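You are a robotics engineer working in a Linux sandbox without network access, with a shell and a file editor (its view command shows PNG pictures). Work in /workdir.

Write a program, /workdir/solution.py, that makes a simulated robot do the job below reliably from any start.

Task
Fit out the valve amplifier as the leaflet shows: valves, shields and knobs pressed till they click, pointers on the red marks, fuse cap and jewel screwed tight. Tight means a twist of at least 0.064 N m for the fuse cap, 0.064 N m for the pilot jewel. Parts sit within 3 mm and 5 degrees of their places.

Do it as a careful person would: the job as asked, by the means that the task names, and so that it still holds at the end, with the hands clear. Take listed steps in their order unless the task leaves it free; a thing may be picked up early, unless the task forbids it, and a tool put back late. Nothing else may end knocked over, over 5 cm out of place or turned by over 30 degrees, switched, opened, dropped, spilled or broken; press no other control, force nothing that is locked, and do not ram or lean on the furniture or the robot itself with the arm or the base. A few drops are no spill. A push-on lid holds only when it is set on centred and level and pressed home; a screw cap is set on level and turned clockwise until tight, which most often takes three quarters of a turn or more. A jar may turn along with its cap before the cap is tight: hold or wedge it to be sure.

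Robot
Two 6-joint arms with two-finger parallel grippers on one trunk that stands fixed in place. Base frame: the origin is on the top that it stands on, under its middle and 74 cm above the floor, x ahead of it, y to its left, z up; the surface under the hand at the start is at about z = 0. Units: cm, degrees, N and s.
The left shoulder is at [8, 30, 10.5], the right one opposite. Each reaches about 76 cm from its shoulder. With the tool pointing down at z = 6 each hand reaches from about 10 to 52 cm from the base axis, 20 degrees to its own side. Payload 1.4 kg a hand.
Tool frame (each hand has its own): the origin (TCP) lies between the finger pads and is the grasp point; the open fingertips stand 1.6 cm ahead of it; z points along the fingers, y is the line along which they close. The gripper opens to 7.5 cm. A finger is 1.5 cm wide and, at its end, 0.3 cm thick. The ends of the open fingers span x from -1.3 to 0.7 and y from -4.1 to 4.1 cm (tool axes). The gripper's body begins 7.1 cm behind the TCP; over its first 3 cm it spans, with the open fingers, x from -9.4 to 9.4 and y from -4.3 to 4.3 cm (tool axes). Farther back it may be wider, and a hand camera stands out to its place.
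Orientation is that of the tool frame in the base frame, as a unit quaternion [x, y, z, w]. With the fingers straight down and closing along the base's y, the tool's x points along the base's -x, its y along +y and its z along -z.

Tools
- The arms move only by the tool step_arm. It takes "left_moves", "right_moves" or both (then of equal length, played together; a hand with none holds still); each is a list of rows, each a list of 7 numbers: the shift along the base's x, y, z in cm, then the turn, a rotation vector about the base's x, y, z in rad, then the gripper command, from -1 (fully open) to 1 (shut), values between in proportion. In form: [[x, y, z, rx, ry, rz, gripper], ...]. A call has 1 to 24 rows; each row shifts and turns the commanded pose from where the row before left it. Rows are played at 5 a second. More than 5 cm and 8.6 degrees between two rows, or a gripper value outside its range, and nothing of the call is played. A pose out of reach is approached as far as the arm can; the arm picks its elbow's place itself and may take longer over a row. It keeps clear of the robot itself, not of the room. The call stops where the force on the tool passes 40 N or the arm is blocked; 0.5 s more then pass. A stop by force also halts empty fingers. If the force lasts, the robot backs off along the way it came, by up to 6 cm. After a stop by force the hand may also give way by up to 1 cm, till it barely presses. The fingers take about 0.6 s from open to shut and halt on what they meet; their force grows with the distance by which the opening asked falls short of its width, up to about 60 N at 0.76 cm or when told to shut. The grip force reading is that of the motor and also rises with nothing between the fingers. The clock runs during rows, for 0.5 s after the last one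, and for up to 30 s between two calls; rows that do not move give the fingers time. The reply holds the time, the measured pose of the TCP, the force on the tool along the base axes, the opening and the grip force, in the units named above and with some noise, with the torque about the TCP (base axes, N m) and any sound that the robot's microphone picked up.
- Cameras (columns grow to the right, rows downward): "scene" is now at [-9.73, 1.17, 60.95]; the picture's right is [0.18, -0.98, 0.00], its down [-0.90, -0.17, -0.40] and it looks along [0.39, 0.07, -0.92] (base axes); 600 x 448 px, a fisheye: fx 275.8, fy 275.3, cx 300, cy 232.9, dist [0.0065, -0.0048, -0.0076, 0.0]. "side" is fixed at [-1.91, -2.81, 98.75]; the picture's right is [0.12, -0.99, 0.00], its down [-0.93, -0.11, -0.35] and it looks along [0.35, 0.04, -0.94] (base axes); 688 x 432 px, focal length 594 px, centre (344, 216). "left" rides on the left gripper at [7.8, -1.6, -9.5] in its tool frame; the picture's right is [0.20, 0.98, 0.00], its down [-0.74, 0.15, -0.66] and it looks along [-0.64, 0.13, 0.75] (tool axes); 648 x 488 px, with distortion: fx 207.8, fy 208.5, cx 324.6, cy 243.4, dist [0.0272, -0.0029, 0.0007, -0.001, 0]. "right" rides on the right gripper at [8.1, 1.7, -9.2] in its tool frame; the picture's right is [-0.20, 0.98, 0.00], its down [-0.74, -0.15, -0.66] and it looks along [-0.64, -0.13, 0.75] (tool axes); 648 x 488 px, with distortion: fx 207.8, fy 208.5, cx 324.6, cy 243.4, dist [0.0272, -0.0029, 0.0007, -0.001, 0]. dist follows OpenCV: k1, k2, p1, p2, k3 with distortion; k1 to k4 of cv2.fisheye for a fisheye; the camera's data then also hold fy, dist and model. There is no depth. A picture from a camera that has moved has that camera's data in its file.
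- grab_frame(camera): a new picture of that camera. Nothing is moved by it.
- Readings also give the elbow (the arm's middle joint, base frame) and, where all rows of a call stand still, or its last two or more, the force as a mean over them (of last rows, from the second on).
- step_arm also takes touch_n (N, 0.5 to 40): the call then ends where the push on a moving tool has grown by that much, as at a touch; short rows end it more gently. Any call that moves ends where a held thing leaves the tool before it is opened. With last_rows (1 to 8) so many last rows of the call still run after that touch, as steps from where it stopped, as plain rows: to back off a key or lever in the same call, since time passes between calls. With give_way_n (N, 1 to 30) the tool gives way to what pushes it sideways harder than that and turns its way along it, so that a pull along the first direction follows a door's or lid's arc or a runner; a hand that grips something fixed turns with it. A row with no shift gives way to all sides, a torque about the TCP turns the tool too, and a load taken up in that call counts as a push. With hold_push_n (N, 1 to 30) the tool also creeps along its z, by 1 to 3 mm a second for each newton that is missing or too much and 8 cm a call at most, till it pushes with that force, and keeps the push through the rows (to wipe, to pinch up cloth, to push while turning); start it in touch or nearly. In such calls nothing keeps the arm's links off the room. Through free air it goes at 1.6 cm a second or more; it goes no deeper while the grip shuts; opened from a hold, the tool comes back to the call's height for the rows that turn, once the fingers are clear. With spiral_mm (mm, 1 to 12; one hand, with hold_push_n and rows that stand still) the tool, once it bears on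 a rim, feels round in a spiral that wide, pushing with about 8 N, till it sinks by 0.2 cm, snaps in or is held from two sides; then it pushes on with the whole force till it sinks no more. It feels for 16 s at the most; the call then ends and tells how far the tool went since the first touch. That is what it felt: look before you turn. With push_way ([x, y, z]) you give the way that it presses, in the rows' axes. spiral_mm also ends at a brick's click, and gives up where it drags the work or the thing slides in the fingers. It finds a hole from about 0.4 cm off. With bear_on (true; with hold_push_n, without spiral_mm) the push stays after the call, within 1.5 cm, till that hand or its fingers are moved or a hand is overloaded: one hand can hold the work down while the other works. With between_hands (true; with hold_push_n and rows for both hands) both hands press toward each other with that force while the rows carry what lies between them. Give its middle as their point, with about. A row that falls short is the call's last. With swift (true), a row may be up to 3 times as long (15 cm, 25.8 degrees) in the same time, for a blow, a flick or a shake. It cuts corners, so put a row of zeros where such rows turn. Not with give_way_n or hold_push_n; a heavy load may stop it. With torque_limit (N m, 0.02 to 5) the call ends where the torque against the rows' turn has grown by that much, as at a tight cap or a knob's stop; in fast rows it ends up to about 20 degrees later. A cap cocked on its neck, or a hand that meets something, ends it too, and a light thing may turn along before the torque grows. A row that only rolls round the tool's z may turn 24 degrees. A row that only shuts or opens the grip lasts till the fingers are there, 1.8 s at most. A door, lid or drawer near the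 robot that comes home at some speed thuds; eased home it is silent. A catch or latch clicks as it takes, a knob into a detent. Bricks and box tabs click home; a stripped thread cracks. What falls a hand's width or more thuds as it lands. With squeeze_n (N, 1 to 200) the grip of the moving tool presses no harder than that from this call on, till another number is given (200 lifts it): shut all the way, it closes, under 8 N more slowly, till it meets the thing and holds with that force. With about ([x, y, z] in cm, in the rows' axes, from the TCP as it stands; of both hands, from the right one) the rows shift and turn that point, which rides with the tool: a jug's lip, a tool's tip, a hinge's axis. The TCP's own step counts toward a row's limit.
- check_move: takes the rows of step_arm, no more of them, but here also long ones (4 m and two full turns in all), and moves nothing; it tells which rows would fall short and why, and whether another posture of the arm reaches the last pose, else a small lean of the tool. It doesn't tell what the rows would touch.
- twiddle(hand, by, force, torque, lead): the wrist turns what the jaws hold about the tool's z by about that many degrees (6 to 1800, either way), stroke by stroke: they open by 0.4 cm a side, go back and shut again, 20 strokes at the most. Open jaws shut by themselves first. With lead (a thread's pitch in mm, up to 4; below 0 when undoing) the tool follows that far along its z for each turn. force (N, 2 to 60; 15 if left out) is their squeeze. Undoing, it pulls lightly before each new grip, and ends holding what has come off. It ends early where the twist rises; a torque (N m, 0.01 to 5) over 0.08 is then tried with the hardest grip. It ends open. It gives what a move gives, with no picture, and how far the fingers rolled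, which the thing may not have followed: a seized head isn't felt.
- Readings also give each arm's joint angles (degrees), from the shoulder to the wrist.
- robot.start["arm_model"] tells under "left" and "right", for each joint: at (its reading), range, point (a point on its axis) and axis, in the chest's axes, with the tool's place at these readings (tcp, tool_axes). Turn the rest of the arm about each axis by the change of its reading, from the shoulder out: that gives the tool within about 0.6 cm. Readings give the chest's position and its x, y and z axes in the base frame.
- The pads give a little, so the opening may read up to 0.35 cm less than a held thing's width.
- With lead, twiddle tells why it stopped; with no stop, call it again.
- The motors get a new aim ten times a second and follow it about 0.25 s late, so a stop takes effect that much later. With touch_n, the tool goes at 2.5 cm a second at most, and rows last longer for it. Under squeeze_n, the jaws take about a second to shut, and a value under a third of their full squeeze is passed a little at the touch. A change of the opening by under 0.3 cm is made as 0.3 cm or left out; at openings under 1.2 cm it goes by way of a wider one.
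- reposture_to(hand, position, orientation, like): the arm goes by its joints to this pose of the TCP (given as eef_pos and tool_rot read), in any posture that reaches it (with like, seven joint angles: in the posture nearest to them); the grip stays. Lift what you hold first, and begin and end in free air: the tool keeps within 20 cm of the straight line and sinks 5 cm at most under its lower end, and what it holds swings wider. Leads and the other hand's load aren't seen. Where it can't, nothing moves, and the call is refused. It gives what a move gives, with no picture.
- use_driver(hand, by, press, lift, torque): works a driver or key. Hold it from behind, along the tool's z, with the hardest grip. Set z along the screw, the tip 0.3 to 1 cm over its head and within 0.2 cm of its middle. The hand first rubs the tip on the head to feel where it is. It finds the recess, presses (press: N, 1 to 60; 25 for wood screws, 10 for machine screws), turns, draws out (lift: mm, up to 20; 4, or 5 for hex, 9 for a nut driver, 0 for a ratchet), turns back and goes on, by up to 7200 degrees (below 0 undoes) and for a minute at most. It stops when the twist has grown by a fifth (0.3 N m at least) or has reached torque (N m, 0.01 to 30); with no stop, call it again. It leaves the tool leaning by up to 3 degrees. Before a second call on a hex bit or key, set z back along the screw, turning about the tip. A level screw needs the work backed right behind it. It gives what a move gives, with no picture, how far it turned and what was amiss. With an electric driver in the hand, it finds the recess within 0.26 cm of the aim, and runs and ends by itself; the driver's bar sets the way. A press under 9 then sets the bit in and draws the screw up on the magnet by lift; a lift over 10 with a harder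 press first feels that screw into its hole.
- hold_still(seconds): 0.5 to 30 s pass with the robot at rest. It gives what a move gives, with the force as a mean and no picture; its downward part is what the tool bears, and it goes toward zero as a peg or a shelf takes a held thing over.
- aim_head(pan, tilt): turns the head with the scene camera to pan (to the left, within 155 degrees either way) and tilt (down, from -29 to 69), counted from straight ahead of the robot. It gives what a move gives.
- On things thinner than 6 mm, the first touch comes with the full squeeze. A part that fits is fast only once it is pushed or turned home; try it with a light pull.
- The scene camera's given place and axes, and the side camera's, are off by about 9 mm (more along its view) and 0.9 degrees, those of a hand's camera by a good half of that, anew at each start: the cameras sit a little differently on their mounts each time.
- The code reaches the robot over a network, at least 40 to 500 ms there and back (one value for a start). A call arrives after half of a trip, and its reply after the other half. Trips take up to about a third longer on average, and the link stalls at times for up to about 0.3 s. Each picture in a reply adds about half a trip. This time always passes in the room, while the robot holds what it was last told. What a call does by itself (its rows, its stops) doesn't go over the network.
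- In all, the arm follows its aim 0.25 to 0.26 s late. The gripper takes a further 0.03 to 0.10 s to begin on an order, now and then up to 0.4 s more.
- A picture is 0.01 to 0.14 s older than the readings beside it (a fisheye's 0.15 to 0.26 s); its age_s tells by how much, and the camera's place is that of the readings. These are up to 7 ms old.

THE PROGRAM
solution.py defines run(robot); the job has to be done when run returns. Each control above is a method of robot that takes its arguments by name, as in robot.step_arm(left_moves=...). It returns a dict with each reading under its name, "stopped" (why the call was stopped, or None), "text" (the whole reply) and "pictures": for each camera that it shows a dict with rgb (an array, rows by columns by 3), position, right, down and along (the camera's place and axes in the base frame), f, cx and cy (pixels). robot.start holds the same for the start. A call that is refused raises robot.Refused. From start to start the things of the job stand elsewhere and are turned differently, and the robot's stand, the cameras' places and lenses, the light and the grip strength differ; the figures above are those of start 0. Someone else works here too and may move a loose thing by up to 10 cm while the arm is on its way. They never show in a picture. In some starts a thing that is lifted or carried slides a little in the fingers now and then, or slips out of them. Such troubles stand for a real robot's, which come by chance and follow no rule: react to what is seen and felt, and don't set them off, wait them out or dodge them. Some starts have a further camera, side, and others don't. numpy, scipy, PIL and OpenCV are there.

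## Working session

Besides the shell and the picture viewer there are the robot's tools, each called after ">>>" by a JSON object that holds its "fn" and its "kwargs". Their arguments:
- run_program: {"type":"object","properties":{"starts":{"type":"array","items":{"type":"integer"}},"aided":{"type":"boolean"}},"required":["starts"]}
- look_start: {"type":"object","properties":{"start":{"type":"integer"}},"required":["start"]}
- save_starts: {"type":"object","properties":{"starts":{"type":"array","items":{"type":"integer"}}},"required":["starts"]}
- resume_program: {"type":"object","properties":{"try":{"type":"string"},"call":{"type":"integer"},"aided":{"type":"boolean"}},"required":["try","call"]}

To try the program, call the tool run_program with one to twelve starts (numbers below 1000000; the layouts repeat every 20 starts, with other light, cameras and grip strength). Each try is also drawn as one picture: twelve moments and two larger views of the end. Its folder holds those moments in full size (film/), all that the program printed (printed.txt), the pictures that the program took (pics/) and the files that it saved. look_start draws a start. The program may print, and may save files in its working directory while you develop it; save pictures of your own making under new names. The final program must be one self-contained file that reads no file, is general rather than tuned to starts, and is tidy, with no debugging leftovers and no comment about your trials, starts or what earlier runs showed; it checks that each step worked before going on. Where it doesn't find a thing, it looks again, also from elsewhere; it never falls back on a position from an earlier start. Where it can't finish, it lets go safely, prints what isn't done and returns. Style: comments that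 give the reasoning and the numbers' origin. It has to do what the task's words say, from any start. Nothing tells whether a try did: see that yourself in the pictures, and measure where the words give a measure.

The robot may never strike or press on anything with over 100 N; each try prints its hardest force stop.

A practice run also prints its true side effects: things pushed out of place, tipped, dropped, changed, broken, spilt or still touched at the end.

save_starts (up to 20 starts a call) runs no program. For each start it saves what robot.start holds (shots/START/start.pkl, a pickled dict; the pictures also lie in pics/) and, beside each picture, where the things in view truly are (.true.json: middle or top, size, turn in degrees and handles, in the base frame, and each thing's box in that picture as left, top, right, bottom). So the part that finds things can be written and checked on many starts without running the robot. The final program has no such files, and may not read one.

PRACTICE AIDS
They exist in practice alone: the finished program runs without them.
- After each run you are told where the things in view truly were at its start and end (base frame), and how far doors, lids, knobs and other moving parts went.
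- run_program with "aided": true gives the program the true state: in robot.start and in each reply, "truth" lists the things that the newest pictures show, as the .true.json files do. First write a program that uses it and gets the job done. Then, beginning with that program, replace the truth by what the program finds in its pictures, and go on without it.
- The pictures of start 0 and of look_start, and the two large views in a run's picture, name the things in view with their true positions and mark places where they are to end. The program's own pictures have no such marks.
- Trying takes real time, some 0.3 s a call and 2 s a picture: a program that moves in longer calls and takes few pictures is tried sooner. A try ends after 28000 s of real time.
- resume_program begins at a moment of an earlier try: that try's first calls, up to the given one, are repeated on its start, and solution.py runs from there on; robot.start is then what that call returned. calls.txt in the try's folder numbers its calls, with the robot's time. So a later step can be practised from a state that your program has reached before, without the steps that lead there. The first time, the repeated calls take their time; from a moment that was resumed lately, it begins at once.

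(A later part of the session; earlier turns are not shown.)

```bash
cd /workdir && cat dev/p4_motion.py
```

```text
# ---------------------------------------------------------------------------------------------
# Moving a hand
# ---------------------------------------------------------------------------------------------

WIDE_OPEN = 7.5
MAST = np.array([[0, 0, z, 3.5] for z in range(0, 50, 4)])  # balls (x, y, z, radius), base frame
# The same in the tool frame, round the palm, its far side, the camera, the fingers and their tips.
HAND_BALLS = [(0, 0, -8.5, 6.5), (-6, 0, -7.5, 5.5), (8, 0, -10, 3.5),
              (-1.5, 0, -3, 5), (0, 0, 0, 4)]
STIFFNESS = np.array([80, 80, 80, 10, 10, 10.0])  # N m/rad: force reading against joint lag


@functools.cache
def hand_points(width):
    """Points on the fingers, the palm and the camera, in the tool frame."""
    points = []
    for z in (1.6, 0.8, 0, -1, -2, -3, -4.3, -5.3, -7):
        thick = np.interp(-z, [-1.6, 0, 7], [0.3, 0.45, 2.0])
        for x in np.linspace(0.75, finger_flare(z), 3 + int(-finger_flare(z) / 1.3)):
            points += [[x, side * (width / 2 + out), z] for side in (-1, 1) for out in (0, thick)]
    palm = itertools.product((-9.4, -6, -3, 0, 3.5), (-4.3, -2, 0, 2, 4.3), (-7.1, -11))
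    camera = [[x, y, z] for x, z in ((7.8, -8.3), (6, -10), (10, -10.5)) for y in (-3.2, 0, 3.2)]
    return np.array([*points, *palm, *camera])


class Obstacles:
    """What a hand must keep clear of, in the chassis frame: fixed blocks and upright posts."""

    # (middle x, middle y, half length, half width, top): the body, the two transformers, the
    # leaflet with the shelves behind, and the mat.
    BLOCKS = np.array([[0, 0, 8.5, 16, 0], [5.3, 12, 3.1, 2.9, 5.2], [5.3, -12, 3.1, 2.9, 5.2],
                       [26, 0, 10, 60, 8], [0, 0, 60, 60, MAT_Z]])

    def __init__(self):
        self.posts = {}  # (x, y, radius, top) of each loose part and each seat

    def table(self, skip):
        return np.reshape([post for key, post in self.posts.items() if key not in skip], (-1, 4))

    def gap(self, points, skip=()):
        """The least distance from the points to anything; below 0 where one is inside."""
        level, blocks, posts = points[:, None, :2], self.BLOCKS, self.table(skip)
        aside = np.hstack([(np.abs(level - blocks[:, :2]) - blocks[:, 2:4]).max(-1),
                           np.linalg.norm(level - posts[:, :2], axis=-1) - posts[:, 2]])
        above = points[:, 2:] - np.r_[blocks[:, 4], posts[:, 3]]
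        inside = np.minimum(np.maximum(aside, above), 0)
        return (np.hypot(np.maximum(aside, 0), np.maximum(above, 0)) + inside).min()

    def hide(self, points, eye, skip=()):
        """Which points a post or a transformer hides from the eye."""
        hidden = np.zeros(points.shape[:-1], bool)
        ray = eye - points
        run = np.linalg.norm(ray[..., :2], axis=-1)
        for x, y, radius, top in [*self.table(skip), *self.BLOCKS[1:3, [0, 1, 2, 4]]]:
            to_post = [x, y] - points[..., :2]
            along = (to_post * ray[..., :2]).sum(-1) / run
            half_chord = radius ** 2 - (to_post ** 2).sum(-1) + along ** 2
            entry = np.maximum(along - np.sqrt(np.abs(half_chord)), 0)
            height = points[..., 2] + ray[..., 2] * entry / run
            hidden |= (half_chord > 0) & (along > 0) & (height < top)
        return hidden


class Hand:
    """One arm with its gripper and its camera.

    Goals are true poses of the tool in the chassis frame; `command` and `read` are in the base
    frame, as the motors count.
    """

    def __init__(self, robot, side, calibration, obstacles):
        self.robot, self.side = robot, side
        self.calibration, self.obstacles = calibration, obstacles
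        self.sign = 1 if side == "left" else -1
        self.arm = calibration.arms[side]
        self.other = None  # the other hand
        self.stopped = None  # why the last call was stopped
        self.opening = WIDE_OPEN
        self.part, self.held = None, None  # what the jaws hold, and its pose in the tool frame
        self.grasped, self.belief = None, None  # that pose at the grasp, and a score for each slip
        self.lead = np.zeros(6)  # degrees by which the joints are sent past their goal
        self.keep_off = 7.2  # cm from its foot's axis: the robot's own 6.5, and the readings' error
        self.berth = 0.0  # cm that it keeps from the other arm beyond the outline
        self.clicks = 0  # how many have been heard in this hand's calls
        self.note(robot.start)
        self.command = self.read

    def note(self, reply):
        """Takes over a reply's readings. The pose is finer than the joint angles' 0.1 degrees."""
        self.read = read_pose(reply, self.side)
        self.angles = [float(angle) for angle in reply[self.side + "_joint angles"]]
        coarse = np.array(self.angles)[Arm.JOINTS]
        fine = self.arm.solve(self.read, coarse)
        self.joints = coarse if fine is None else fine
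        self.width = reply[self.side + "_gripper_width"]

    def call(self, control, **arguments):
        """Calls one of the robot's controls and listens for a click."""
        try:
            reply = control(**arguments)
        except self.robot.Refused as refusal:
            raise Failed(f"the robot refused a call: {refusal}") from None
        self.clicks += bool(re.search("heard:.*(snap|click)", reply["text"]))
        return reply

    def step(self, rows, **options):
        reply = self.call(self.robot.step_arm, **{self.side + "_moves": rows}, **options)
        self.note(reply)
        self.other.note(reply)
        fell_short = re.search("out of reach.*", reply["text"])
        self.stopped = reply["stopped"] or (fell_short and fell_short[0])

    def relax(self):
        """Commands the pose that the tool has.

        After a stop or a search the robot has changed the command by an unknown amount, and only
        reposture_to takes an absolute one.
        """
        self.command = self.read
        place, quaternion = self.read[:3, 3], Rotation.from_matrix(self.read[:3, :3]).as_quat()
        self.note(self.call(self.robot.reposture_to, hand=self.side, position=place.tolist(),
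                            orientation=quaternion.tolist(), like=self.angles))

    def holds(self, kind):
        """Whether the shut jaws stand at such a part's width; the pads give by up to 3.5 mm."""
        return abs(self.width - kind.width) < 0.35

    def has_lost_part(self):
        """The jaws go on squeezing, so they shut once a part has slipped out."""
        return self.part is not None and self.width < 0.5 * self.part.kind.width

    def true(self):
        """Where the tool truly is."""
        return self.calibration.tool(self.side, self.read, self.joints)

    def joints_for(self, goal):
        """The joint readings at which the tool truly is at the goal, or None."""
        read, joints = self.calibration.chassis() @ goal, self.joints
        for _ in range(3):
            joints = self.arm.solve(read, joints)
            if joints is None:
                return None
            read = read @ inverse(self.calibration.tool(self.side, read, joints)) @ goal
        return self.arm.solve(read, joints)

    def outward(self, place):
        """The heading from the arm's foot to a place."""
        way = place - carry(inverse(self.calibration.chassis()), self.arm.foot)
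        return np.degrees(np.arctan2(way[1], way[0]))

    def need_joints(self, goal):
        joints = self.joints_for(goal)
        if self.arm.room(joints) < 0:
            raise Failed(f"the {self.side} arm can't reach {goal[:3, 3].round(1)}")
        return joints

    def leaned(self, goal):
        """The goal, tilted about the jaws' line as far as the wrist needs that high up."""
        for lean in np.radians(range(0, 33, 4)):
            leaned = goal @ pose(np.zeros(3), turn([0, -lean, 0]))
            if self.arm.room(self.joints_for(leaned)) > 1.5:
                return leaned
        return goal

    def look(self):
        """A new picture from this hand's camera, placed in the chassis frame."""
        picture = self.call(self.robot.grab_frame, camera=self.side)["pictures"][self.side]
        view = self.calibration.place(View(picture), self.side, self.joints)
        self.read = view.given @ inverse(self.calibration.seats[self.side])
        view.fingers = [(hand.true(), hand.width) for hand in (self, self.other)]
        return view

    def jaws(self):
        """The gripper command for the wanted opening."""
        return float(np.clip(1 - 2 * self.opening / WIDE_OPEN, -1, 1))

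    def play(self, poses, **options):
        """Commands the poses one a row. True if all were played as asked.

        The robot takes 24 rows a call, of 5 cm and 0.15 rad at most; longer ones are split.
        """
        rows = []
        for before, after in itertools.pairwise([self.command, *poses]):
            step = step_between(before, after)
            count = int(max(np.linalg.norm(step[:3]) / 4.5, np.linalg.norm(step[3:]) / 0.14)) + 1
            rows += [[*map(float, step / count), self.jaws()]] * count
        for first in range(0, len(rows), 24):
            chunk = rows[first:first + 24]
            self.step(chunk, **options)
            for row in chunk:
                self.command = nudged(self.command, np.array(row[:6]))
            if self.stopped:
                self.relax()
            if self.has_lost_part():
                raise Failed(f"the {self.part.kind.name} slipped out of the fingers")
            if self.stopped:
                return False
        return True

    def play_joints(self, path, **options):
        low, high = self.arm.low + 0.3, self.arm.high - 0.3
        poses = [self.arm.forward(np.clip(joints + self.lead, low, high)) for joints in path]
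        return self.play(poses, **options)

    def move(self, path):
        """Goes along a path of joint angles on which nothing should stop it.

        Where the robot holds it back from the other arm or its own foot, later plans keep wider.
        """
        if not self.play_joints(path):
            if "other arm" in self.stopped:
                self.berth += 2
            elif "out of reach" in self.stopped:
                self.keep_off += 0.5
            raise Failed(f"the {self.side} arm was stopped: {self.stopped}")

    def grip(self, opening, squeeze=None):
        """Opens or shuts the jaws; three still rows give them their 0.6 s."""
        self.opening = opening
        self.play([self.command] * 3, **({} if squeeze is None else {"squeeze_n": squeeze}))

    def slide(self, goal, pace=0.6):
        """A straight move at `pace` cm a row."""
        start = self.arm.forward(self.arm.solve(self.command, self.joints) - self.lead)
        step = step_between(start, self.arm.forward(self.need_joints(goal)))
        count = int(max(np.linalg.norm(step[:3]), 20 * np.linalg.norm(step[3:])) / pace) + 1
        path = [self.joints]
        for share in np.linspace(0, 1, count + 1)[1:]:
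            joints = self.arm.solve(nudged(start, step * share), path[-1])
            path.append(path[-1] if joints is None else joints)
        self.move(path[1:] + path[-1:])

    def arrive(self, path, within, tries):
        """Goes along a path of joint angles in free air till it stops `within` cm of its end.

        Friction holds each joint about half a degree (3 mm at the tool) behind its command, and
        it sticks on small corrections. So the whole way is gone again, led by what was missing.
        """
        tip = self.arm.forward(path[-1]) @ (np.eye(4) if self.held is None else self.held)
        for tries_left in reversed(range(tries)):
            self.move(path)
            lag = path[-1] - self.joints
            miss = self.arm.jacobian(path[-1], tip[:3, 3])[:3] @ np.radians(lag)
            if np.linalg.norm(miss * [1, 1, 0.5]) < within or not tries_left:
                return
            self.lead = np.clip(self.lead + 0.8 * lag, -2.5, 2.5)

    def settle(self, goal, within, tries=3):
        """Comes to rest at the goal, ready to go on down.

        Each joint backs off by over twice its friction and comes in the way that it will go on;
        a joint that the way down hardly moves always comes in from the same side.
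        """
        wanted = self.need_joints(goal)
        slope = self.arm.jacobian(wanted, self.arm.forward(wanted)[:3, 3])
        way = np.degrees(np.linalg.solve(slope, np.r_[-1.2 * UP, 0, 0, 0]))
        back = np.where(way < -0.2, -1, 1) * np.maximum(np.abs(way), 1.8)
        self.arrive(wanted - np.outer([1, 1, 0.7, 0.4, 0.15, 0, 0], back), within, tries)

    def press(self, goal, forces):
        """Keeps the tool at the goal while the held part is pressed down, one force (N) a row.

        The wrist is eight times softer than the arm, so a command straight below would fold it
        and push sideways; each joint is led by just the torque that it has to bear.
        """
        joints = self.need_joints(goal)
        tip = (self.arm.forward(joints) @ self.held)[:3, 3]
        per_newton = np.degrees(self.arm.jacobian(joints, tip)[:3].T @ -UP / 100 / STIFFNESS)
        return self.play_joints(joints + np.outer(forces, per_newton))

    def feel_in(self):
        """Lets the robot feel round in a spiral of 3 mm, where the held part bears on a rim."""
        self.step([[0.0] * 6 + [self.jaws()]], hold_push_n=4, spiral_mm=3, push_way=[0, 0, -1])
        self.relax()

    def outline(self, joints):
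        """Balls (x, y, z, radius) round the forearm, the wrist with its motor, and the hand."""
        tool, points, axes = self.arm.chain(joints)
        motor = points[4] + (points[4] - points[5]) @ axes[4] * axes[4] / 2
        arm = [[*point, 4.8] for point in np.linspace(points[2], points[3], 6)]
        hand = [[*carry(tool, ball[:3]), ball[3]] for ball in HAND_BALLS]
        return np.array([*arm, [*motor, 5.8], [*points[5], 5], *hand])

    def apart(self, joints, others=None):
        """The gap to the head's mast and to the other arm, as it is or at the joints `others`."""
        others = self.other.joints if others is None else others
        mine, theirs = self.outline(joints), np.vstack([MAST, self.other.outline(others)])
        distances = np.linalg.norm(mine[:, None, :3] - theirs[:, :3], axis=-1)
        berths = np.where(np.arange(len(theirs)) < len(MAST), 0, self.berth + self.other.berth)
        return (distances - mine[:, 3:] - theirs[:, 3] - berths).min()

    def gap(self, points, skip=()):
        """The least distance from points of this hand to the obstacles and to its own foot."""
        from_foot = carry(self.calibration.chassis(), points) - self.arm.foot * [1, 1, 0]
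        from_foot[:, 2] = np.maximum(from_foot[:, 2] - 10.5, 0)  # up to the shoulder
        own = np.linalg.norm(from_foot, axis=1).min() - self.keep_off
        return min(own, self.obstacles.gap(points, skip))

    def clearance(self, joints):
        """The gap round the hand and its load on a journey; the racks' top counts as the floor."""
        tool = self.calibration.tool(self.side, self.arm.forward(joints), joints)
        points = carry(tool, hand_points(round(max(self.width, self.opening), 1)))
        if self.part:
            points = np.vstack([points, carry(tool @ self.held, self.part.kind.becomes.hull())])
        return min(self.gap(points), points[:, 2].min() - RACK_Z)

    def path_through(self, stations):
        """Rows of joint angles through the stations, about 1.8 cm or 6 degrees apart."""
        path = []
        for first, second in itertools.pairwise(stations):
            step = step_between(self.arm.forward(first), self.arm.forward(second))
            count = int(max(np.linalg.norm(step[:3]) / 1.8, np.abs(second - first).max() / 6)) + 1
            path += list(np.linspace(first, second, count + 1)[1:]) + [second]
        return path

    def lifted(self, joints, height, back):
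        """Joints for the tool higher up and nearer; it leans forward as far as the wrist needs."""
        tool = self.arm.forward(joints)
        out = (tool[:3, 3] - self.arm.foot) * [1, 1, 0]
        outward = unit(out)
        back = min(back, np.linalg.norm(out) - 22)  # any nearer, the camera meets the shoulder
        for lean in np.radians([0, 8, 16, 24, 32, 45]):
            step = np.r_[UP * height - outward * back, np.cross(outward, UP) * lean]
            found = self.arm.solve(nudged(tool, step), joints)
            if self.arm.room(found) > 1.5:
                return found
        return None

    def way_to(self, end):
        """The lowest arch to these joints that keeps 1.5 cm clear, or as much as its ends do.

        Failing that, the best one that falls short of it by under 5 mm, or None.
        """
        start = self.joints
        ends = [(self.arm.forward(joints)[:3, 3], self.clearance(joints))
                for joints in (start, end)]
        apart = min(2.0, self.apart(start), self.apart(end))

        def shortfall(joints):
            place = self.arm.forward(joints)[:3, 3]
            wanted = min([1.5] + [0.8 * gap + 0.1 * np.linalg.norm(place - at) for at, gap in ends])
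            return max(wanted - self.clearance(joints), apart - self.apart(joints) - 0.5)

        best, best_path = 0.5, None
        lowest = min(at[2] for at, _ in ends)
        for over, back in [(None, 0), *itertools.product((2, 4, 6, 9, 12, 16, 20), (0, 4, 9))]:
            stations = [start, end]
            if over:
                stations[1:1] = [self.lifted(joints, max(lowest + over - at[2], 1), back)
                                 for joints, (at, _) in zip((start, end), ends)]
            if any(joints is None for joints in stations):
                continue
            path, worst = self.path_through(stations), 0
            for joints in path:
                worst = max(worst, shortfall(joints))
                if worst >= best:
                    break
            if worst < best:
                best, best_path = worst, path
            if best <= 0:
                break
        return best_path

    def travel(self, goal, make_room=True):
        """Goes to the goal through free air; the other hand steps back if it is in the way."""
        end = self.need_joints(goal)
        path = self.way_to(end) if self.apart(end) > 2 or not make_room else None
        if path is None and make_room:
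            self.other.step_back(end)
            path = self.way_to(end)
        if path is None:
            raise Failed(f"the {self.side} arm has no clear way to {goal[:3, 3].round(1)}")
        self.move(path)

    def aimed(self, place, tilt, heading):
        """A pose for the left hand, mirrored for the right; it tilts and turns to suit the arm."""
        for more in (0, 8, 16, 24, 32):
            axes = pointing(tilt + more, self.sign * heading * (1 - more / 40))
            goal = pose(np.multiply(place, [1, self.sign, 1]), axes)
            if self.arm.room(self.joints_for(goal)) > 3:
                break
        return goal

    def step_back(self, others=None):
        """Goes to its own side, 10 cm beside the chassis and well over the tallest loose part.

        It goes farther out till it is 4 cm from the other arm, as it is or at the joints `others`.
        """
        for aside in range(26, 47, 4):
            goal = self.aimed([-1, aside, 9], 25, 0)
            if self.apart(self.need_joints(goal), others) > 4:
                break
        self.travel(goal, make_room=False)
```

```bash
cd /workdir && cat tmp/rp.py tmp/rl.py tmp/q27.py; cat runs/028_start101/pics/365_right.json | head -c 900; echo; wc -l tmp/dry.py tmp/plan2.py
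```

```text
# replay the calibration over a run's first N views
from rl import *
import lib
def start_of(r):
    s=int(r.d.split('start')[-1]);f='/workdir/shots/%d/start.pkl'%s
    return pickle.load(open(f if os.path.exists(f) else '/workdir/shots/%d/start.pkl'%(s%20),'rb'))
def replay(r,upto=10**9,hook=None):
    class R: start=start_of(r)
    J=Job(R);c=J.calibration
    ns=sorted(r.v);l0=r.v[ns[0]]
    # chassis from the first placed view
    good=[r.v[n] for n in ns if r.v[n]['marks']>10][:3]
    T=good[0]['given']@inverse(good[0]['frame']);c.set_chassis(*T[:2,3],heading_of(T),2.0)
    q={h.side:h.joints for h in J.hands};cal={'left':[],'right':[]};out=[]
    for n in ns:
        if n>upto: break
        l=r.v[n];v=r.view(n);sd=l['side'];read=v.given@inverse(c.seats[sd]);j=c.arms[sd].solve(read,q[sd])
        if j is None: j=c.arms[sd].solve(read,c.arms[sd].at)
        q[sd]=j;old=v.frame;om=v.marks
        if hook: hook(c,v,sd,j,read)
        c.place(v,sd,j);out.append((n,sd,om,v.marks,old,v))
        if len(cal[sd])<5:
            cal[sd].append(v)
            if len(cal[sd])==5: c.learn_fingertips(sd,cal[sd])
    return out
if __name__=='__main__':
    r=Run(sys.argv[1]);last=r.events('survey')[1]['views'][-1]
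    def hook(c,v,sd,j,read):
        cam=c.camera(sd,read,j,c.state)[0]
        nu,p,s=match_print(v,cam,WORDS,3.5,2);nu2,p2,s2=match_print(v,cam,PIECES,.4,1)
        print(v.n,sd,'words',nu,(s-v.pixels(p,cam)).round(0).tolist() if len(nu)<8 and len(nu) else '','pieces',len(nu2))
    for n,sd,om,m,old,v in replay(r,last,hook): print(n,sd,om,m,step_between(old,v.frame)*[1,1,1,57,57,57])
import sys,pickle,json,glob,os;sys.path.insert(0,'/workdir/dev');sys.path.insert(0,'/workdir/tmp')
from lib import *
from mont import mont
np.set_printoptions(precision=2,suppress=True,linewidth=200)
KINDS={k.name:k for k in (RECTIFIER,POWER,PREAMP,SHIELD,FUSE,CAP,JEWEL,KNOB)}
class Run:
    def __init__(s,d):
        s.d=d=d if '/' in d else '/workdir/runs/'+d;s.log=pickle.load(open(d+'/log.pkl','rb'));s.v={l['n']:l for l in s.log if l['what']=='view'}
        s.pics={side:[(f,json.load(open(f))) for f in sorted(glob.glob(d+'/pics/*_%s.json'%side),key=lambda f:int(os.path.basename(f).split('_')[0]))[1:]] for side in('left','right')}
        s.file={}
        for side in s.pics:
            ls=[l for l in s.v.values() if l['side']==side];it=iter(s.pics[side])
            for l in ls:
                for f,j in it:
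                    if np.abs(np.array(j['position'])-l['given'][:3,3]).max()<1e-3: s.file[l['n']]=(f,j);break
    def view(s,n):
        f,j=s.file[n];l=s.v[n];v=View(dict(j,rgb=cv2.imread(f[:-5]+'.png')[...,::-1]));v.frame=l['frame'];v.marks=l['marks'];v.fingers=l['fingers'];v.posts=l['posts'];v.n=n;v.side=l['side'];v.file=f[:-5]+'.png';return v
    def events(s,*what): return [l for l in s.log if l['what'] in what]
def hider(floor,near):
    def hide(points,view):
        o=Obstacles();o.posts={i:p for i,p in enumerate(view.posts) if np.linalg.norm(p[:2]-near[:2])>1.2}
        eye=view.frame[:3,3];h=(points[...,2]<floor)|o.hide(points,eye)
        for t,w in view.fingers: h|=behind_fingers(points,eye,t,w)
        return h
    return hide
def draw(v,S,T,hide,size=300,text='',zoom=.65,dots=True):
    p,u,n,sh,shown=S.outline(v,T[None],hide);u=u[0];c=(u.min(0)+u.max(0))/2;half=max((u.max(0)-u.min(0)).max()*zoom,18);k=size/(2*half)
    M=np.array([[-k,0,size/2+k*c[0]],[0,-k,size/2+k*c[1]]]);a=cv2.warpAffine(v.rgb,M,(size,size),flags=cv2.INTER_CUBIC)
    a=(255*(np.clip(a,0,255)/255)**.65).astype(np.uint8)[...,::-1].copy()
    if dots:
      for q,s in zip(u@M[:,:2].T+M[:,2],shown[0]): cv2.circle(a,(int(q[0]*16),int(q[1]*16)),18,(0,255,0) if s else (0,0,255),-1,cv2.LINE_AA,4)
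    cv2.putText(a,text,(2,12),0,.42,(0,255,255),1);return a
from rl import *
import time
for s in sys.argv[1:]:
    r=Run('016_start'+s) if s!='30' else Run('014_start30');ns=r.events('wide')[0]['views'] if s!='30' else [399,401,403,405,407]
    T={tuple((t[1]+UP*2.925).round(1).tolist()):(round(t[2]),t[3]) for n in ns for t in r.v[n]['truth'] if t[0]=='valve shield'}
    vs=[r.view(n) for n in ns];sg=1 if vs[0].side=='left' else -1
    job=Job.__new__(Job);job.obstacles=Obstacles()
    for z in (MAT_Z,TABLE_Z):
        t=time.time();grid=level_grid((-17,17),sorted([17*sg,45*sg]),z,4);o=[]
        for p in find_parts(vs,FALLEN,grid,job.hiding(FALLEN,grid[0,0])):
            c=min(T,key=lambda c:np.linalg.norm(p.frame[:2,3]-c[:2]));e=p.frame[:2,3]-c[:2]
            o.append('%.2f %s %s'%(p.score,p.frame[:2,3].round(1),'TRUE%d err %s %d'%(T[c][1],e.round(1),heading_of(p.frame)) if np.linalg.norm(e)<1 else ''))
        print(s,z,'%.0fs'%(time.time()-t),' | '.join(o),flush=True)
{"position": [20.95, -23.53, 21.65], "right": [0.2519, 0.9669, 0.0425], "down": [0.5607, -0.1816, 0.8079], "along": [0.7888, -0.1797, -0.5877], "f": 207.8, "cx": 324.6, "cy": 243.4, "fy": 208.5, "dist": [0.0272, -0.0029, 0.0007, -0.001, 0], "model": "radial", "age_s": 0.112}
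  113 tmp/dry.py
   29 tmp/plan2.py
  142 total
```

```bash
cd /workdir && sed -n '/^class Calibration/,$p' dev/p2_panel.py; sed -n '/^class View/,$p' dev/p1_core.py; grep -n "_Z\b.*=" dev/p1_core.py dev/p2_panel.py
```

```text
class Calibration:
    """A Kalman filter over both arms' errors and the chassis' place.

    For each arm: joint offsets (rad), sag (rad per N m), the camera's seat on the hand (cm and
    rad, tool axes) and a rest that holds only near the present pose (cm and rad, base axes).
    """

    OFFSET, SAG, SEAT, REST = (slice(6 * k, 6 * k + 6) for k in range(4))
    FIRST = {"left": 0, "right": 24}
    CHASSIS = slice(48, 51)  # x, y and its turn (rad) in the base frame
    SIZE = 51
    REST_SPREAD = np.r_[[0.15] * 3, np.radians([0.35] * 3)]

    def __init__(self, arms, seats):
        self.arms, self.seats = arms, seats
        # The spreads follow the task's figures: 2 to 6 degrees at the tool, 5 mm at the camera.
        spread = np.r_[np.radians([1, 1.5, 1.5, 2, 2, 2]),
                       np.radians([0.1, 0.3, 0.3, 0.5, 0.5, 0.1]),
                       [0.5] * 3, np.radians([0.6] * 3), self.REST_SPREAD]
        self.state = np.zeros(self.SIZE)
        self.cover = np.diag(np.r_[spread, spread, 30, 30, 1] ** 2)  # the chassis isn't found yet
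        self.last_seen = {}

    def set_chassis(self, x, y, degrees, spread):
        """Starts from a rough place, good to `spread` cm and as much at 25 cm from the middle."""
        self.state[self.CHASSIS] = x, y, np.radians(degrees)
        self.cover[self.CHASSIS, :] = self.cover[:, self.CHASSIS] = 0
        self.cover[self.CHASSIS, self.CHASSIS] = np.diag([spread, spread, spread / 25]) ** 2

    def located(self):
        """Whether a hand camera has seen the chassis; the head alone may be 4 cm off."""
        return np.diag(self.cover)[self.CHASSIS][0] < 1.5 ** 2

    def chassis(self, state=None):
        """The chassis frame in the base frame."""
        x, y, angle = (self.state if state is None else state)[self.CHASSIS]
        return pose([x, y, PANEL_HEIGHT], turn(UP * angle))

    def kept(self, side, read):
        """The share of the rest that still holds: it fades over some 8 cm or 25 degrees."""
        step = step_between(self.last_seen.get(side, read), read)
        return np.exp(-np.linalg.norm(step[:3]) / 8 - np.linalg.norm(step[3:]) / 0.45)

    def tool(self, side, read, joints, state=None):
        """The tool's true pose in the chassis frame for a reading."""
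        own = (self.state if state is None else state)[self.FIRST[side]:]
        arm = self.arms[side]
        error = own[self.OFFSET] + own[self.SAG] * arm.weight_torques(joints)
        true = arm.forward(joints + np.degrees(error)) @ inverse(arm.forward(joints)) @ read
        return inverse(self.chassis(state)) @ nudged(true, own[self.REST] * self.kept(side, read))

    def seat(self, side, state=None):
        """The camera's true pose in the tool frame."""
        own = (self.state if state is None else state)[self.FIRST[side]:]
        return nudged(self.seats[side], own[self.SEAT])

    def camera(self, side, read, joints, state):
        """The camera's pose in the chassis frame, and its step for a change of the state."""
        chassis = self.chassis(state)
        tool = chassis @ self.tool(side, read, joints, state)
        camera, arm = tool @ self.seat(side, state), self.arms[side]
        slope = np.zeros((6, self.SIZE))
        own = slope[:, self.FIRST[side]:]
        own[:, self.OFFSET] = arm.jacobian(joints, camera[:3, 3])
        own[:, self.SAG] = own[:, self.OFFSET] * arm.weight_torques(joints)
        own[:, self.SEAT] = np.kron(np.eye(2), tool[:3, :3])
        own[:, self.REST] = np.eye(6)
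        own[:, self.REST][:3, 3:] = np.cross(np.eye(3), camera[:3, 3] - tool[:3, 3]).T
        swing = np.r_[np.cross(UP, camera[:3, 3] - chassis[:3, 3]), UP]
        slope[:, self.CHASSIS] = -np.column_stack([np.eye(6, 2), swing])
        return inverse(chassis) @ camera, np.kron(np.eye(2), chassis[:3, :3].T) @ slope

    def updated(self, model, seen, noise, state):
        """State and covariance after pixels `seen`; model(state) gives pixels and their slopes.

        Round by round a pixel counts the less the farther it is off, so wrong matches drop out.
        """
        for lenience in (8, 4, 2, 2):
            pixels, slope = model(state)
            miss = np.linalg.norm(seen - pixels, axis=1)
            spread = noise ** 2 + (miss / lenience) ** 2 + (miss > 6 * lenience * noise) * 1e4
            slope = slope.reshape(-1, self.SIZE)
            joint = slope @ self.cover @ slope.T + np.diag(np.repeat(spread, 2))
            gain = np.linalg.solve(joint, slope @ self.cover).T
            state = self.state + gain @ ((seen - pixels).ravel() + slope @ (state - self.state))
        cover = self.cover - gain @ slope @ self.cover
        return state, (cover + cover.T) / 2

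    def advance(self, side, read):
        """Lets the rest fade as the arm moves on; the board may creep by 0.1 mm under the work."""
        rest = np.arange(self.SIZE)[self.FIRST[side]:][self.REST]
        fade = np.ones(self.SIZE)
        fade[rest] = 0.9 * self.kept(side, read)
        self.state, self.cover = self.state * fade, self.cover * np.outer(fade, fade)
        self.cover[rest, rest] += (1 - fade[rest] ** 2) * self.REST_SPREAD ** 2
        self.cover[self.CHASSIS, self.CHASSIS] += np.diag([0.01, 0.01, 0.0004]) ** 2
        self.last_seen[side] = read

    def place(self, view, side, joints):
        """Sets the view's true pose, from the panel's print as far as it is in sight.

        A fix counts where most of the marks, and four at least, agree with it to 0.8 pixels.
        """
        read = view.given @ inverse(self.seats[side])
        self.advance(side, read)

        def model(points):
            def predict(state):
                camera, slope = self.camera(side, read, joints, state)
                pixels, moves = view.pixel_slopes(points, camera)
                return pixels, moves @ slope
            return predict

        def camera(state):
            return self.camera(side, read, joints, state)[0]

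        for state in (*self.guess_from_words(view, model, camera(self.state)), self.state):
            for reach in (0.4, 0.25):
                points, seen = match_print(view, camera(state), PIECES, reach, 1)
                if len(points) < 4:
                    break
                state, cover = self.updated(model(points), seen, 0.25, state)
            else:
                marks = int((np.linalg.norm(model(points)(state)[0] - seen, axis=1) < 0.8).sum())
                if marks >= max(4, 0.6 * len(points)):
                    self.state, self.cover, view.marks = state, cover, marks
                    break
        view.frame = camera(self.state)
        return view

    def learn_fingertips(self, side, views):
        """Ties the camera to the grip, from views with fully open jaws before changing ground.

        Only the fingers are dark in all of them, so the brightest of each pixel outlines them.
        A tip over 12 pixels (7 mm) from its given place is taken for a misreading and left out.
        """
        bright = np.max([cv2.GaussianBlur(view.rgb.mean(2), (0, 0), 0.5) for view in views], 0)
        tips = np.array([[0.6, -3.88, 1.6], [0.6, 3.88, 1.6]])  # the corners toward the camera
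        along, across = np.mgrid[-35:22:0.2, -30:30:0.2]  # pixels round a tip
        seen = []
        for tip in tips:
            end, root = views[0].pixels([tip, tip - [0.6, 0, 3]], self.seat(side))
            way = unit(end - root)
            normal = way[::-1] * [1, -1]
            pixels = end + along[..., None] * way + across[..., None] * normal
            grey = views[0].sample(pixels, bright)
            dark = grey < np.percentile(grey, [3, 60]).mean()
            labels = cv2.connectedComponents(np.uint8(dark))[1]
            finger = labels == np.bincount(labels[0], labels[0] > 0).argmax()
            last = along[finger].max()
            seen.append(end + way * last + normal * across[finger & (along > last - 2)].mean())

        def predict(state):
            pixels, moves = views[0].pixel_slopes(tips, self.seat(side, state))
            slope = np.zeros((2, 2, self.SIZE))
            slope[..., self.FIRST[side]:][..., self.SEAT] = moves
            return pixels, slope

        if np.abs(predict(self.state)[0] - seen).max() <= 12:
            self.state, self.cover = self.updated(predict, np.array(seen), 0.4, self.state)

    def guess_from_words(self, view, model, camera):
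        """A list with the state that up to three whole words suggest and most others agree with.

        The rows look alike, so while the chassis' place is vague over three words have to agree.
        """
        reach, best, guesses = (3.5, 0.5, []) if self.located() else (6.5, 3.0, [])
        points, seen = match_print(view, camera, WORDS, reach, 2)
        if not len(points):
            return []
        pixels, slope = model(points)(self.state)
        flat, miss = slope.reshape(-1, self.SIZE), (seen - pixels).ravel()
        joint = flat @ self.cover @ flat.T
        for size in (1, 2, 3):
            for chosen in map(np.array, itertools.combinations(range(len(points)), size)):
                rows = (2 * chosen[:, None] + [0, 1]).ravel()
                own = joint[np.ix_(rows, rows)] + 0.7 * np.eye(2 * size)
                pull = np.linalg.solve(own, miss[rows])
                left = np.linalg.norm((miss - joint[:, rows] @ pull).reshape(-1, 2), axis=1)
                score = np.exp(-(left / 3) ** 2).sum() - pull @ miss[rows] / 40
                if score > best:
                    best, guesses = score, [self.state + self.cover @ flat[rows].T @ pull]
        return guesses

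class View:
    """A picture with its lens.

    The camera (x right, y down) is said to be at `given` in the base frame; `frame` is where it
    truly is in the chassis frame, once that is known.
    """

    def __init__(self, picture):
        self.rgb = np.asarray(picture["rgb"], np.float32)
        self.focal = np.array([picture["f"], picture.get("fy", picture["f"])], float)
        self.centre = np.array([picture["cx"], picture["cy"]], float)
        self.dist = np.array(picture.get("dist", np.zeros(5)), float)
        self.fisheye = picture.get("model") == "fisheye"
        axes = np.array([picture["right"], picture["down"], picture["along"]], float).T
        self.given = pose(picture["position"], Rotation.from_matrix(axes).as_matrix())
        self.frame = self.given
        self.marks = 0  # how many marks of the panel's print placed this view
        self.fingers = []  # tool pose and opening of each hand that may hide things
        self.fields = {}

    def pixels(self, points, frame=None):
        """Where points show in the picture, by OpenCV's two lens models."""
        frame = self.frame if frame is None else frame
        local = (np.asarray(points, float) - frame[:3, 3]) @ frame[:3, :3]
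        if self.fisheye:
            radius = np.hypot(local[..., 0], local[..., 1]) + 1e-9
            angle = np.arctan2(radius, local[..., 2])
            bent = angle * np.polyval(np.r_[self.dist[::-1], 1], angle ** 2)
            return local[..., :2] * (bent / radius)[..., None] * self.focal + self.centre
        k1, k2, p1, p2, k3 = self.dist
        depth = np.maximum(local[..., 2], 1e-3)
        x, y = local[..., 0] / depth, local[..., 1] / depth
        r2 = np.minimum(x * x + y * y, 5)  # beyond the picture's corners the polynomial folds back
        gain = 1 + r2 * (k1 + r2 * (k2 + r2 * k3))
        bent = np.stack([x * gain + 2 * p1 * x * y + p2 * (r2 + 2 * x * x),
                         y * gain + p1 * (r2 + 2 * y * y) + 2 * p2 * x * y], -1)
        return bent * self.focal + self.centre

    def pixel_slopes(self, points, frame):
        """Pixels, and how they move with a small step (see nudged) of the camera."""
        pixels = self.pixels(points, frame)
        moved = [self.pixels(points, nudged(frame, step)) for step in 1e-5 * np.eye(6)]
        return pixels, (np.stack(moved, -1) - pixels[..., None]) / 1e-5

    def inside(self, pixels, margin=2):
        size = np.array(self.rgb.shape[1::-1]) - 1
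        return ((pixels > margin) & (pixels < size - margin)).all(-1)

    def sample(self, pixels, image=None, how=cv2.INTER_CUBIC):
        """The picture (or an image of its size) at an array of pixels with two leading axes."""
        where = np.clip(pixels, -10, 5000).astype(np.float32)
        image = self.rgb if image is None else image
        return cv2.remap(image, where, None, how, borderMode=cv2.BORDER_REPLICATE)

    def edge_field(self, blur):
        """Toward the brighter side at each pixel, in the colour that changes most there.

        The length is near 1 on a clear edge and near 0 where only grain (about 3 grey levels)
        changes the picture, so that a glare counts no more than any other edge.
        """
        if blur not in self.fields:
            smooth = cv2.GaussianBlur(self.rgb, (0, 0), blur)
            slopes = np.stack(np.gradient(smooth, axis=(1, 0)), -1)
            strongest = (slopes ** 2).sum(-1).argmax(-1)
            slope = np.take_along_axis(slopes, strongest[..., None, None], 2)[:, :, 0]
            floor = (1.6 + 0.018 * smooth.mean(-1, keepdims=True)) / (blur + 0.3)
            self.fields[blur] = slope / np.sqrt((slope ** 2).sum(-1, keepdims=True) + floor ** 2)
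        return self.fields[blur]


def level_grid(x_range, y_range, z, per_cm):
    """Points of a level plane as a map seen from the robot: rows toward -x, columns toward -y."""
    xs = x_range[1] - (np.arange(round((x_range[1] - x_range[0]) * per_cm)) + 0.5) / per_cm
    ys = y_range[1] - (np.arange(round((y_range[1] - y_range[0]) * per_cm)) + 0.5) / per_cm
    return np.stack(np.broadcast_arrays(xs[:, None], ys[None, :], z), -1)


dev/p1_core.py:35:TABLE_Z, MAT_Z, RACK_Z = -PANEL_HEIGHT, -5.4, -3.7  # the table, the board's mat, the racks' top
```

>>> {"fn": "save_starts", "kwargs": {"starts": [101]}}

```text
shots/101: start.pkl, pics/000_scene.true.json, pics/000_right.true.json, pics/000_left.true.json, pics/000_side.true.json
```

```bash
cd /workdir && cat tmp/plan2.py; cat tmp/dry.py; cat dev/x4.py
```

```text
from plan import *
rng=np.random.default_rng(int(sys.argv[2]));what=sys.argv[1];res=[]
for trial in range(int(sys.argv[3])):
    s=int(rng.integers(20));J=make(s);parts=list(J.loose)
    idx={'knob':rng.integers(12,15),'shield':rng.integers(6,9),'fallen':8,'cap':rng.integers(10,12)}[what]
    for i in range(idx):
        (kind,seat),p=STEPS[i],parts[i]
        if kind.racked: J.obstacles.posts[tuple(p.frame[:2,3])]=(*p.frame[:2,3],3,RACK_Z)
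        J.spots+=[p.frame[:3,3]]*(not kind.racked);J.stand(p,standing(seat,kind.home,0));J.obstacles.posts[seat]=J.forget(p)
    p=parts[idx];seat=STEPS[idx][1];o=p.frame[:3,3].copy()
    if what=='fallen': o[1]=rng.choice([-21.5,-27.7,-33.9])
    for i in range(idx+1,15):
        if parts[i].kind.racked: pass
    while True:
        q=o+yaw(rng.uniform(0,360))[:,0]*rng.uniform(3.5,9);a=rng.uniform(-180,180) if what=='fallen' else heading_of(p.frame)
        pts=carry(standing(q,MAT_Z,a)@FALLEN.shape.lie,SHIELD.hull()) if what=='fallen' else q+p.kind.hull()
        pts[:,2]=np.maximum(pts[:,2],MAT_Z+1.2)
        if J.obstacles.gap(pts,[p])>(.1 if what=='fallen' else .8) and -11<q[0]<14 and abs(q[1])<39: break
    if what=='fallen': p.kind=FALLEN
    J.stand(p,standing(q,MAT_Z,a));t=time.time();pl=J.plan(p,seat)
    if pl:
        h,k,tilt,tw,hd=pl;J.obstacles.posts.pop(p);held=inverse(k.grip(tilt,tw))@k.foot()
        direct=k.becomes is k and J.heading_to_set(h,k,held,seat)[1] is not None
        sp=None if direct else J.spot_to_park(h,p,k,held)
        r='%s %d tw%d %s'%(h.side[0]+'*'*(k.becomes is FALLEN),tilt,tw,'direct' if direct else 'park %s %.1f'%(sp[1][:3,3],sp[0]))
    else: r='NONE'
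    res.append(r=='NONE')
    if 'direct' not in r: print(s,J.calibration.chassis()[:2,3],q[:2],round(a),r,'%.0fs'%(time.time()-t),flush=True)
print(what,'none',sum(res),'of',len(res))
# kinematic dry run of the whole Job with ideal vision: finds planning failures. usage: dry.py first last [-v] [-m]
import os,sys,pickle,json,time,types,traceback;sys.path.insert(0,'/workdir/dev')
import lib
from lib import *
np.set_printoptions(precision=1,suppress=True,linewidth=200)
V='-v' in sys.argv;MOVE='-m' in sys.argv;WIDE='-w' in sys.argv
NOM=[(RECTIFIER,2,24.5,-4.82,0),(POWER,8.5,24.5,-4.82,0),(POWER,8.5,31,-4.82,0)]+[(PREAMP,9,-23.5-5*k,-5.4,0) for k in range(3)]+[(SHIELD,1.5,-21.5-6.2*k,-5.4,0) for k in range(3)]+[(FUSE,2,31,-5.4,0),(CAP,-5.7,30,-5.4,0),(JEWEL,-5.7,23.5,-5.4,0)]+[(KNOB,-5.6,y,-5.4,a) for y,a in((-21.2,35),(-27.5,-50),(-33.6,15))]
START={s:pickle.load(open(f'/workdir/shots/{s}/start.pkl','rb')) for s in (0,5,7,9)}
PLACES=[(33.3,2.1,-1),(32.6,1.5,1),(32.5,2,0),(27.5,-2.6,-1),(28.2,1.7,-2),(27.5,-3,0),(32.5,7,0),(32.5,-3,0),(32.8,5.4,1)]
class W: pass
class Fake:
    class Refused(Exception): pass
    def __init__(s,start):
        s.start=start;s.arm={k:Arm(start,k) for k in('left','right')};s.cmd={k:read_pose(start,k) for k in s.arm}
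        s.q={k:s.arm[k].solve(s.cmd[k],np.array(start[k+'_joint angles'])[Arm.JOINTS]) for k in s.arm};s.w={k:7.5 for k in s.arm};s.turned=0
    def reply(s,text='',stopped=None):
        r=dict(text=text,stopped=stopped)
        for k,a in s.arm.items():
            T=a.forward(s.q[k]);r[k+'_eef_pos']=T[:3,3];r[k+'_tool_rot']=Rotation.from_matrix(T[:3,:3]).as_quat();r[k+'_joint angles']=np.insert(s.q[k],2,0);r[k+'_gripper_width']=s.w[k]
        return r
    def step_arm(s,left_moves=None,right_moves=None,**o):
        k='left' if left_moves else 'right';h=W.job.hands[k=='right'];W.calls+=1
        for row in left_moves or right_moves:
            T=nudged(s.cmd[k],np.array(row[:6]));q=s.arm[k].solve(T,s.q[k])
            if q is None or (q<s.arm[k].low-.1).any() or (q>s.arm[k].high+.1).any(): W.note('LIMIT',k,q);return s.reply('out of reach')
            a=h.apart(q,s.q[h.other.side])
            if a<W.apart[0]: W.apart=(a,W.step)
            if a<-3 and a<h.apart(s.q[k],s.q[h.other.side]): return s.reply('out of reach (the arm would meet the other arm')
            def own(T):
                P=hand_points(round(max(s.w[k],.5),1));P=P[(P[:,0]<5)|(P[:,1]*h.sign<1)];p=carry(T,P)-s.arm[k].foot*[1,1,0];p[:,2]=np.maximum(p[:,2]-10.5,0);return np.linalg.norm(p,axis=1).min()
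            if own(T)<6.6 and own(T)<own(s.cmd[k])-1e-3: return s.reply("out of reach (body")
            if W.step!='prep' and not np.allclose(row[:6],0):
                g=h.gap(carry(h.calibration.tool(k,T,q),hand_points(round(max(s.w[k],.5),1))),[x for x in W.job.obstacles.posts if x is W.target or x==W.seat or (x is not W.target and isinstance(x,tuple) and W.target and np.linalg.norm(W.target.frame[:2,3]-x)<1) or (isinstance(x,Part) and seat_under(x.frame[:3,3]))])
                if g<W.gap[0]: W.gap=(g,W.step,k)
            if 'torque_limit' in o:
                if s.turned>=720: return s.reply('','torque')
                s.turned-=np.degrees(row[5])
            s.cmd[k],s.q[k]=T,q;s.w[k]=max((1-row[6])*3.75,W.width if row[6]>.99 else 0)
        return s.reply('heard: snap' if W.force>20 else '')
    def reposture_to(s,hand,**k): s.cmd[hand]=s.arm[hand].forward(s.q[hand]);return s.reply()
def wrapm(cls,name):
    def deco(f):
        old=getattr(cls,name);setattr(cls,name,lambda self,*a,**k:f(old,self,*a,**k))
    return deco
def true_at(part,reach):
    return next((t for t in W.true if t.kind is part.kind.becomes and spacing(t,part)<reach+.1),None)
def look(h):
    v=View(START[0]['pictures'][h.side]);v.marks=30;v.frame=h.true()@h.calibration.seat(h.side);v.fingers=[(x.true(),x.width) for x in(h,h.other)];return v
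Hand.look=look
def seen_share(j,view,t):
    o=Obstacles();o.posts={x:(*x.frame[:2,3],x.kind.radius,x.frame[2,3]+x.kind.length) for x in W.true if x is not t};known=j.hiding(t.kind,t.frame[:3,3],[p for p in j.loose if spacing(p,t)<1])
    a=t.kind.at_rest.outline(view,t.frame[None],known)[-1];b=t.kind.at_rest.outline(view,t.frame[None],lambda p,v:known(p,v)|o.hide(p,v.frame[:3,3]))[-1]
    return b.mean()/max(a.mean(),.4)
Calibration.learn_fingertips=lambda *a:None
Job.find_chassis=lambda j:j.calibration.set_chassis(*W.place,.3)
Job.measure=lambda j,h,seat:(h.true()@h.held)[:3,3]
Job.has_left=lambda j,v,p:true_at(p,.7) is None and j.shows(v,p)
def sight(j,views,part,reach,*a):
    t=true_at(part,reach);return (part.frame if t is None or not t.kind.twists else t.frame),(0 if not t else .8 if len(views)>1 else .62*seen_share(j,views[0],t))
Job.sight=sight
lib.find_parts=lambda views,kind,grid,hide:[Part(kind,t.frame.copy(),.6+.1*(kind.least_score>.45)) for t in W.true if t.kind is kind and abs(t.frame[2,3]-grid[0,0,2])<.1 and grid[...,1].min()<t.frame[1,3]<grid[...,1].max() and grid[...,0].min()<t.frame[0,3]<grid[...,0].max()]
lib.print=lambda *a:W.note(*a)
@wrapm(Hand,'press')
def _(old,h,goal,forces):
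    h.need_joints(goal);h.clicks=1;h.stopped=None;return True
@wrapm(Job,'grasp')
def _(old,j,part,hand,kind,tilt,twist,heading,wary):
    W.width=kind.width;W.target=part
    near=[p for p in j.loose if not p.kind.racked and p.frame[2,3]<-5 and spacing(p,part)<9 and true_at(p,1)]
    if W.moves and near and W.rng.random()<((kind is KNOB)*.6 if '-k' in sys.argv else .5 if kind is PREAMP else .2):
        p=part if part in near and W.rng.random()<.6 else near[W.rng.integers(len(near))]
        W.moves-=1;t=true_at(p,1);o=Obstacles();o.posts={k:v for k,v in j.obstacles.posts.items() if k is not p};o.posts.update({k:(x,y,2.0,RACK_Z) for k,(x,y) in enumerate([(9,y) for y in np.arange(-34,-22.9,1)]+[(x,y) for x in(1.5,5,9) for y in(24,27.5,31.5)])})
        while t:
            q=t.frame[:3,3]+yaw(W.rng.uniform(0,360))[:,0]*W.rng.uniform(3,9.5);pts=q+t.kind.hull()*[1.3,1.3,1];pts[:,2]=np.maximum(pts[:,2],MAT_Z+1.2)
            if o.gap(pts)>.5 and -11<q[0]<14 and abs(q[1])<39: t.frame=pose(q,t.frame[:3,:3]);W.note('moved',t.kind.name,q[:2],quiet=True);break
    r=old(j,part,hand,kind,tilt,twist,heading,wary)
    if r:
        W.true.remove(true_at(part,1));o=Obstacles();o.posts={x:(*x.frame[:2,3],x.kind.radius,x.frame[2,3]+x.kind.length) for x in W.true if x.frame[2,3]<-4}
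        g=o.gap(carry(part.frame@kind.grip(tilt,twist),hand_points(kind.opening())[hand_points(kind.opening())[:,2]<-.5]))
        if g<0: W.note('BUMP %.1f'%g)
    W.note('grasp',hand.side,kind.name,tilt,round(heading),r,quiet=True);return r
@wrapm(Job,'let_go')
def _(old,j,hand,frame):
    W.true.append(Part(hand.part.kind.becomes,frame));old(j,hand,frame)
@wrapm(Job,'set_down')
def _(old,j,hand,spot): W.note('set_down',spot[:3,3],quiet=True);W.parks+=1;old(j,hand,spot)
@wrapm(Job,'fit')
def _(old,j,kind,seat):
    W.step=kind.name+str(seat[1]);W.seat=seat;W.note('==',W.step,quiet=True);old(j,kind,seat);W.true.pop()
@wrapm(Job,'tighten')
def _(old,j,kind,seat): j.robot.robot_turned=0;j.robot.turned=0;W.step='tighten '+kind.name;W.width=2;old(j,kind,seat)
@wrapm(Job,'__init__')
def _(old,j,robot):
    old(j,robot);W.job=j
    for h in j.hands: h.keep_off=float(os.environ.get('KEEP',h.keep_off))
    c=j.calibration;n=48;sp=np.sqrt(np.diag(c.cover))[:n];c.state[:n]=W.rng.normal(size=n)*sp*.8
    for f in c.FIRST.values(): c.state[f+18:f+24]=0
def trial(seed):
    W.rng=rng=np.random.default_rng(seed);W.notes=[]
    def note(*a,quiet=False):
        t=' '.join(map(str,a))
        if V: sys.stdout.write('   '+t+'\n')
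        if not quiet or t.startswith('moved'): W.notes.append(t if quiet else '[%s] %s'%(W.step,t))
    W.note=note;W.place=np.array(PLACES[3+seed%3 if '-n' in sys.argv else seed%len(PLACES)])+rng.normal(size=3)*.3
    if WIDE: W.place=np.array([rng.uniform(27,34),rng.uniform(-4,7.5),rng.uniform(-3,3)])
    W.true=[Part(k,standing(np.array([x,y])+rng.normal(size=2)*.1,z,a)) for k,x,y,z,a in NOM]
    W.calls=W.force=W.width=W.parks=0;W.apart=(9,'');W.gap=(9,'','');W.step='prep';W.target=W.seat=None;W.moves=1*MOVE;t=time.time()
    try: run(Fake(START[(0,5,7,9)[seed%4]]))
    except Exception: W.notes.append(traceback.format_exc())
    ok=W.notes[-1].endswith('All parts are fitted.')
    sys.stdout.write('%s %d %s calls %d parks %d apart %.1f %s gap %.1f %s %s %.0fs %s\n'%('ok  ' if ok else 'FAIL',seed,W.place,W.calls,W.parks,*W.apart,*W.gap,time.time()-t,' | '.join(W.notes[:-1] if ok else W.notes)));sys.stdout.flush()
if __name__=='__main__':
    for seed in range(int(sys.argv[1]),int(sys.argv[2])): trial(seed)

def topple(job, part, way):
    hand=job.hands[1];p=part.frame[:3,3];d=yaw(way)[:,0];hand.opening=0.6
    def tool(s,z): return hand.leaned(pose(p+d*s+UP*z,pointing(15,0)))
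    hand.travel(tool(-2.9,10));hand.look();hand.slide(tool(-2.9,6.5));hand.slide(tool(1.2,6.5),.5);hand.slide(tool(1.2,10))
def work(self):
    self.insist(self.prepare)
    rng=np.random.default_rng(int(abs(self.robot.start['right_eef_pos'][2])*1000+self.robot.start['left_eef_pos'][0]*100))
    for part in sorted([p for p in self.loose if p.kind is SHIELD],key=lambda p:p.frame[1,3])[1:]:
        with contextlib.suppress(Failed): topple(self,part,rng.uniform(0,360))
    self.steps=self.steps[3:9]+self.steps[12:]
    for seat in OCTALS: self.obstacles.posts[seat]=(*seat,1.65,9.3)
    while self.steps:
        kind, seat = self.steps[0]
        self.insist(self.fit, kind, seat)
        del self.steps[0]
Job.work=work
```

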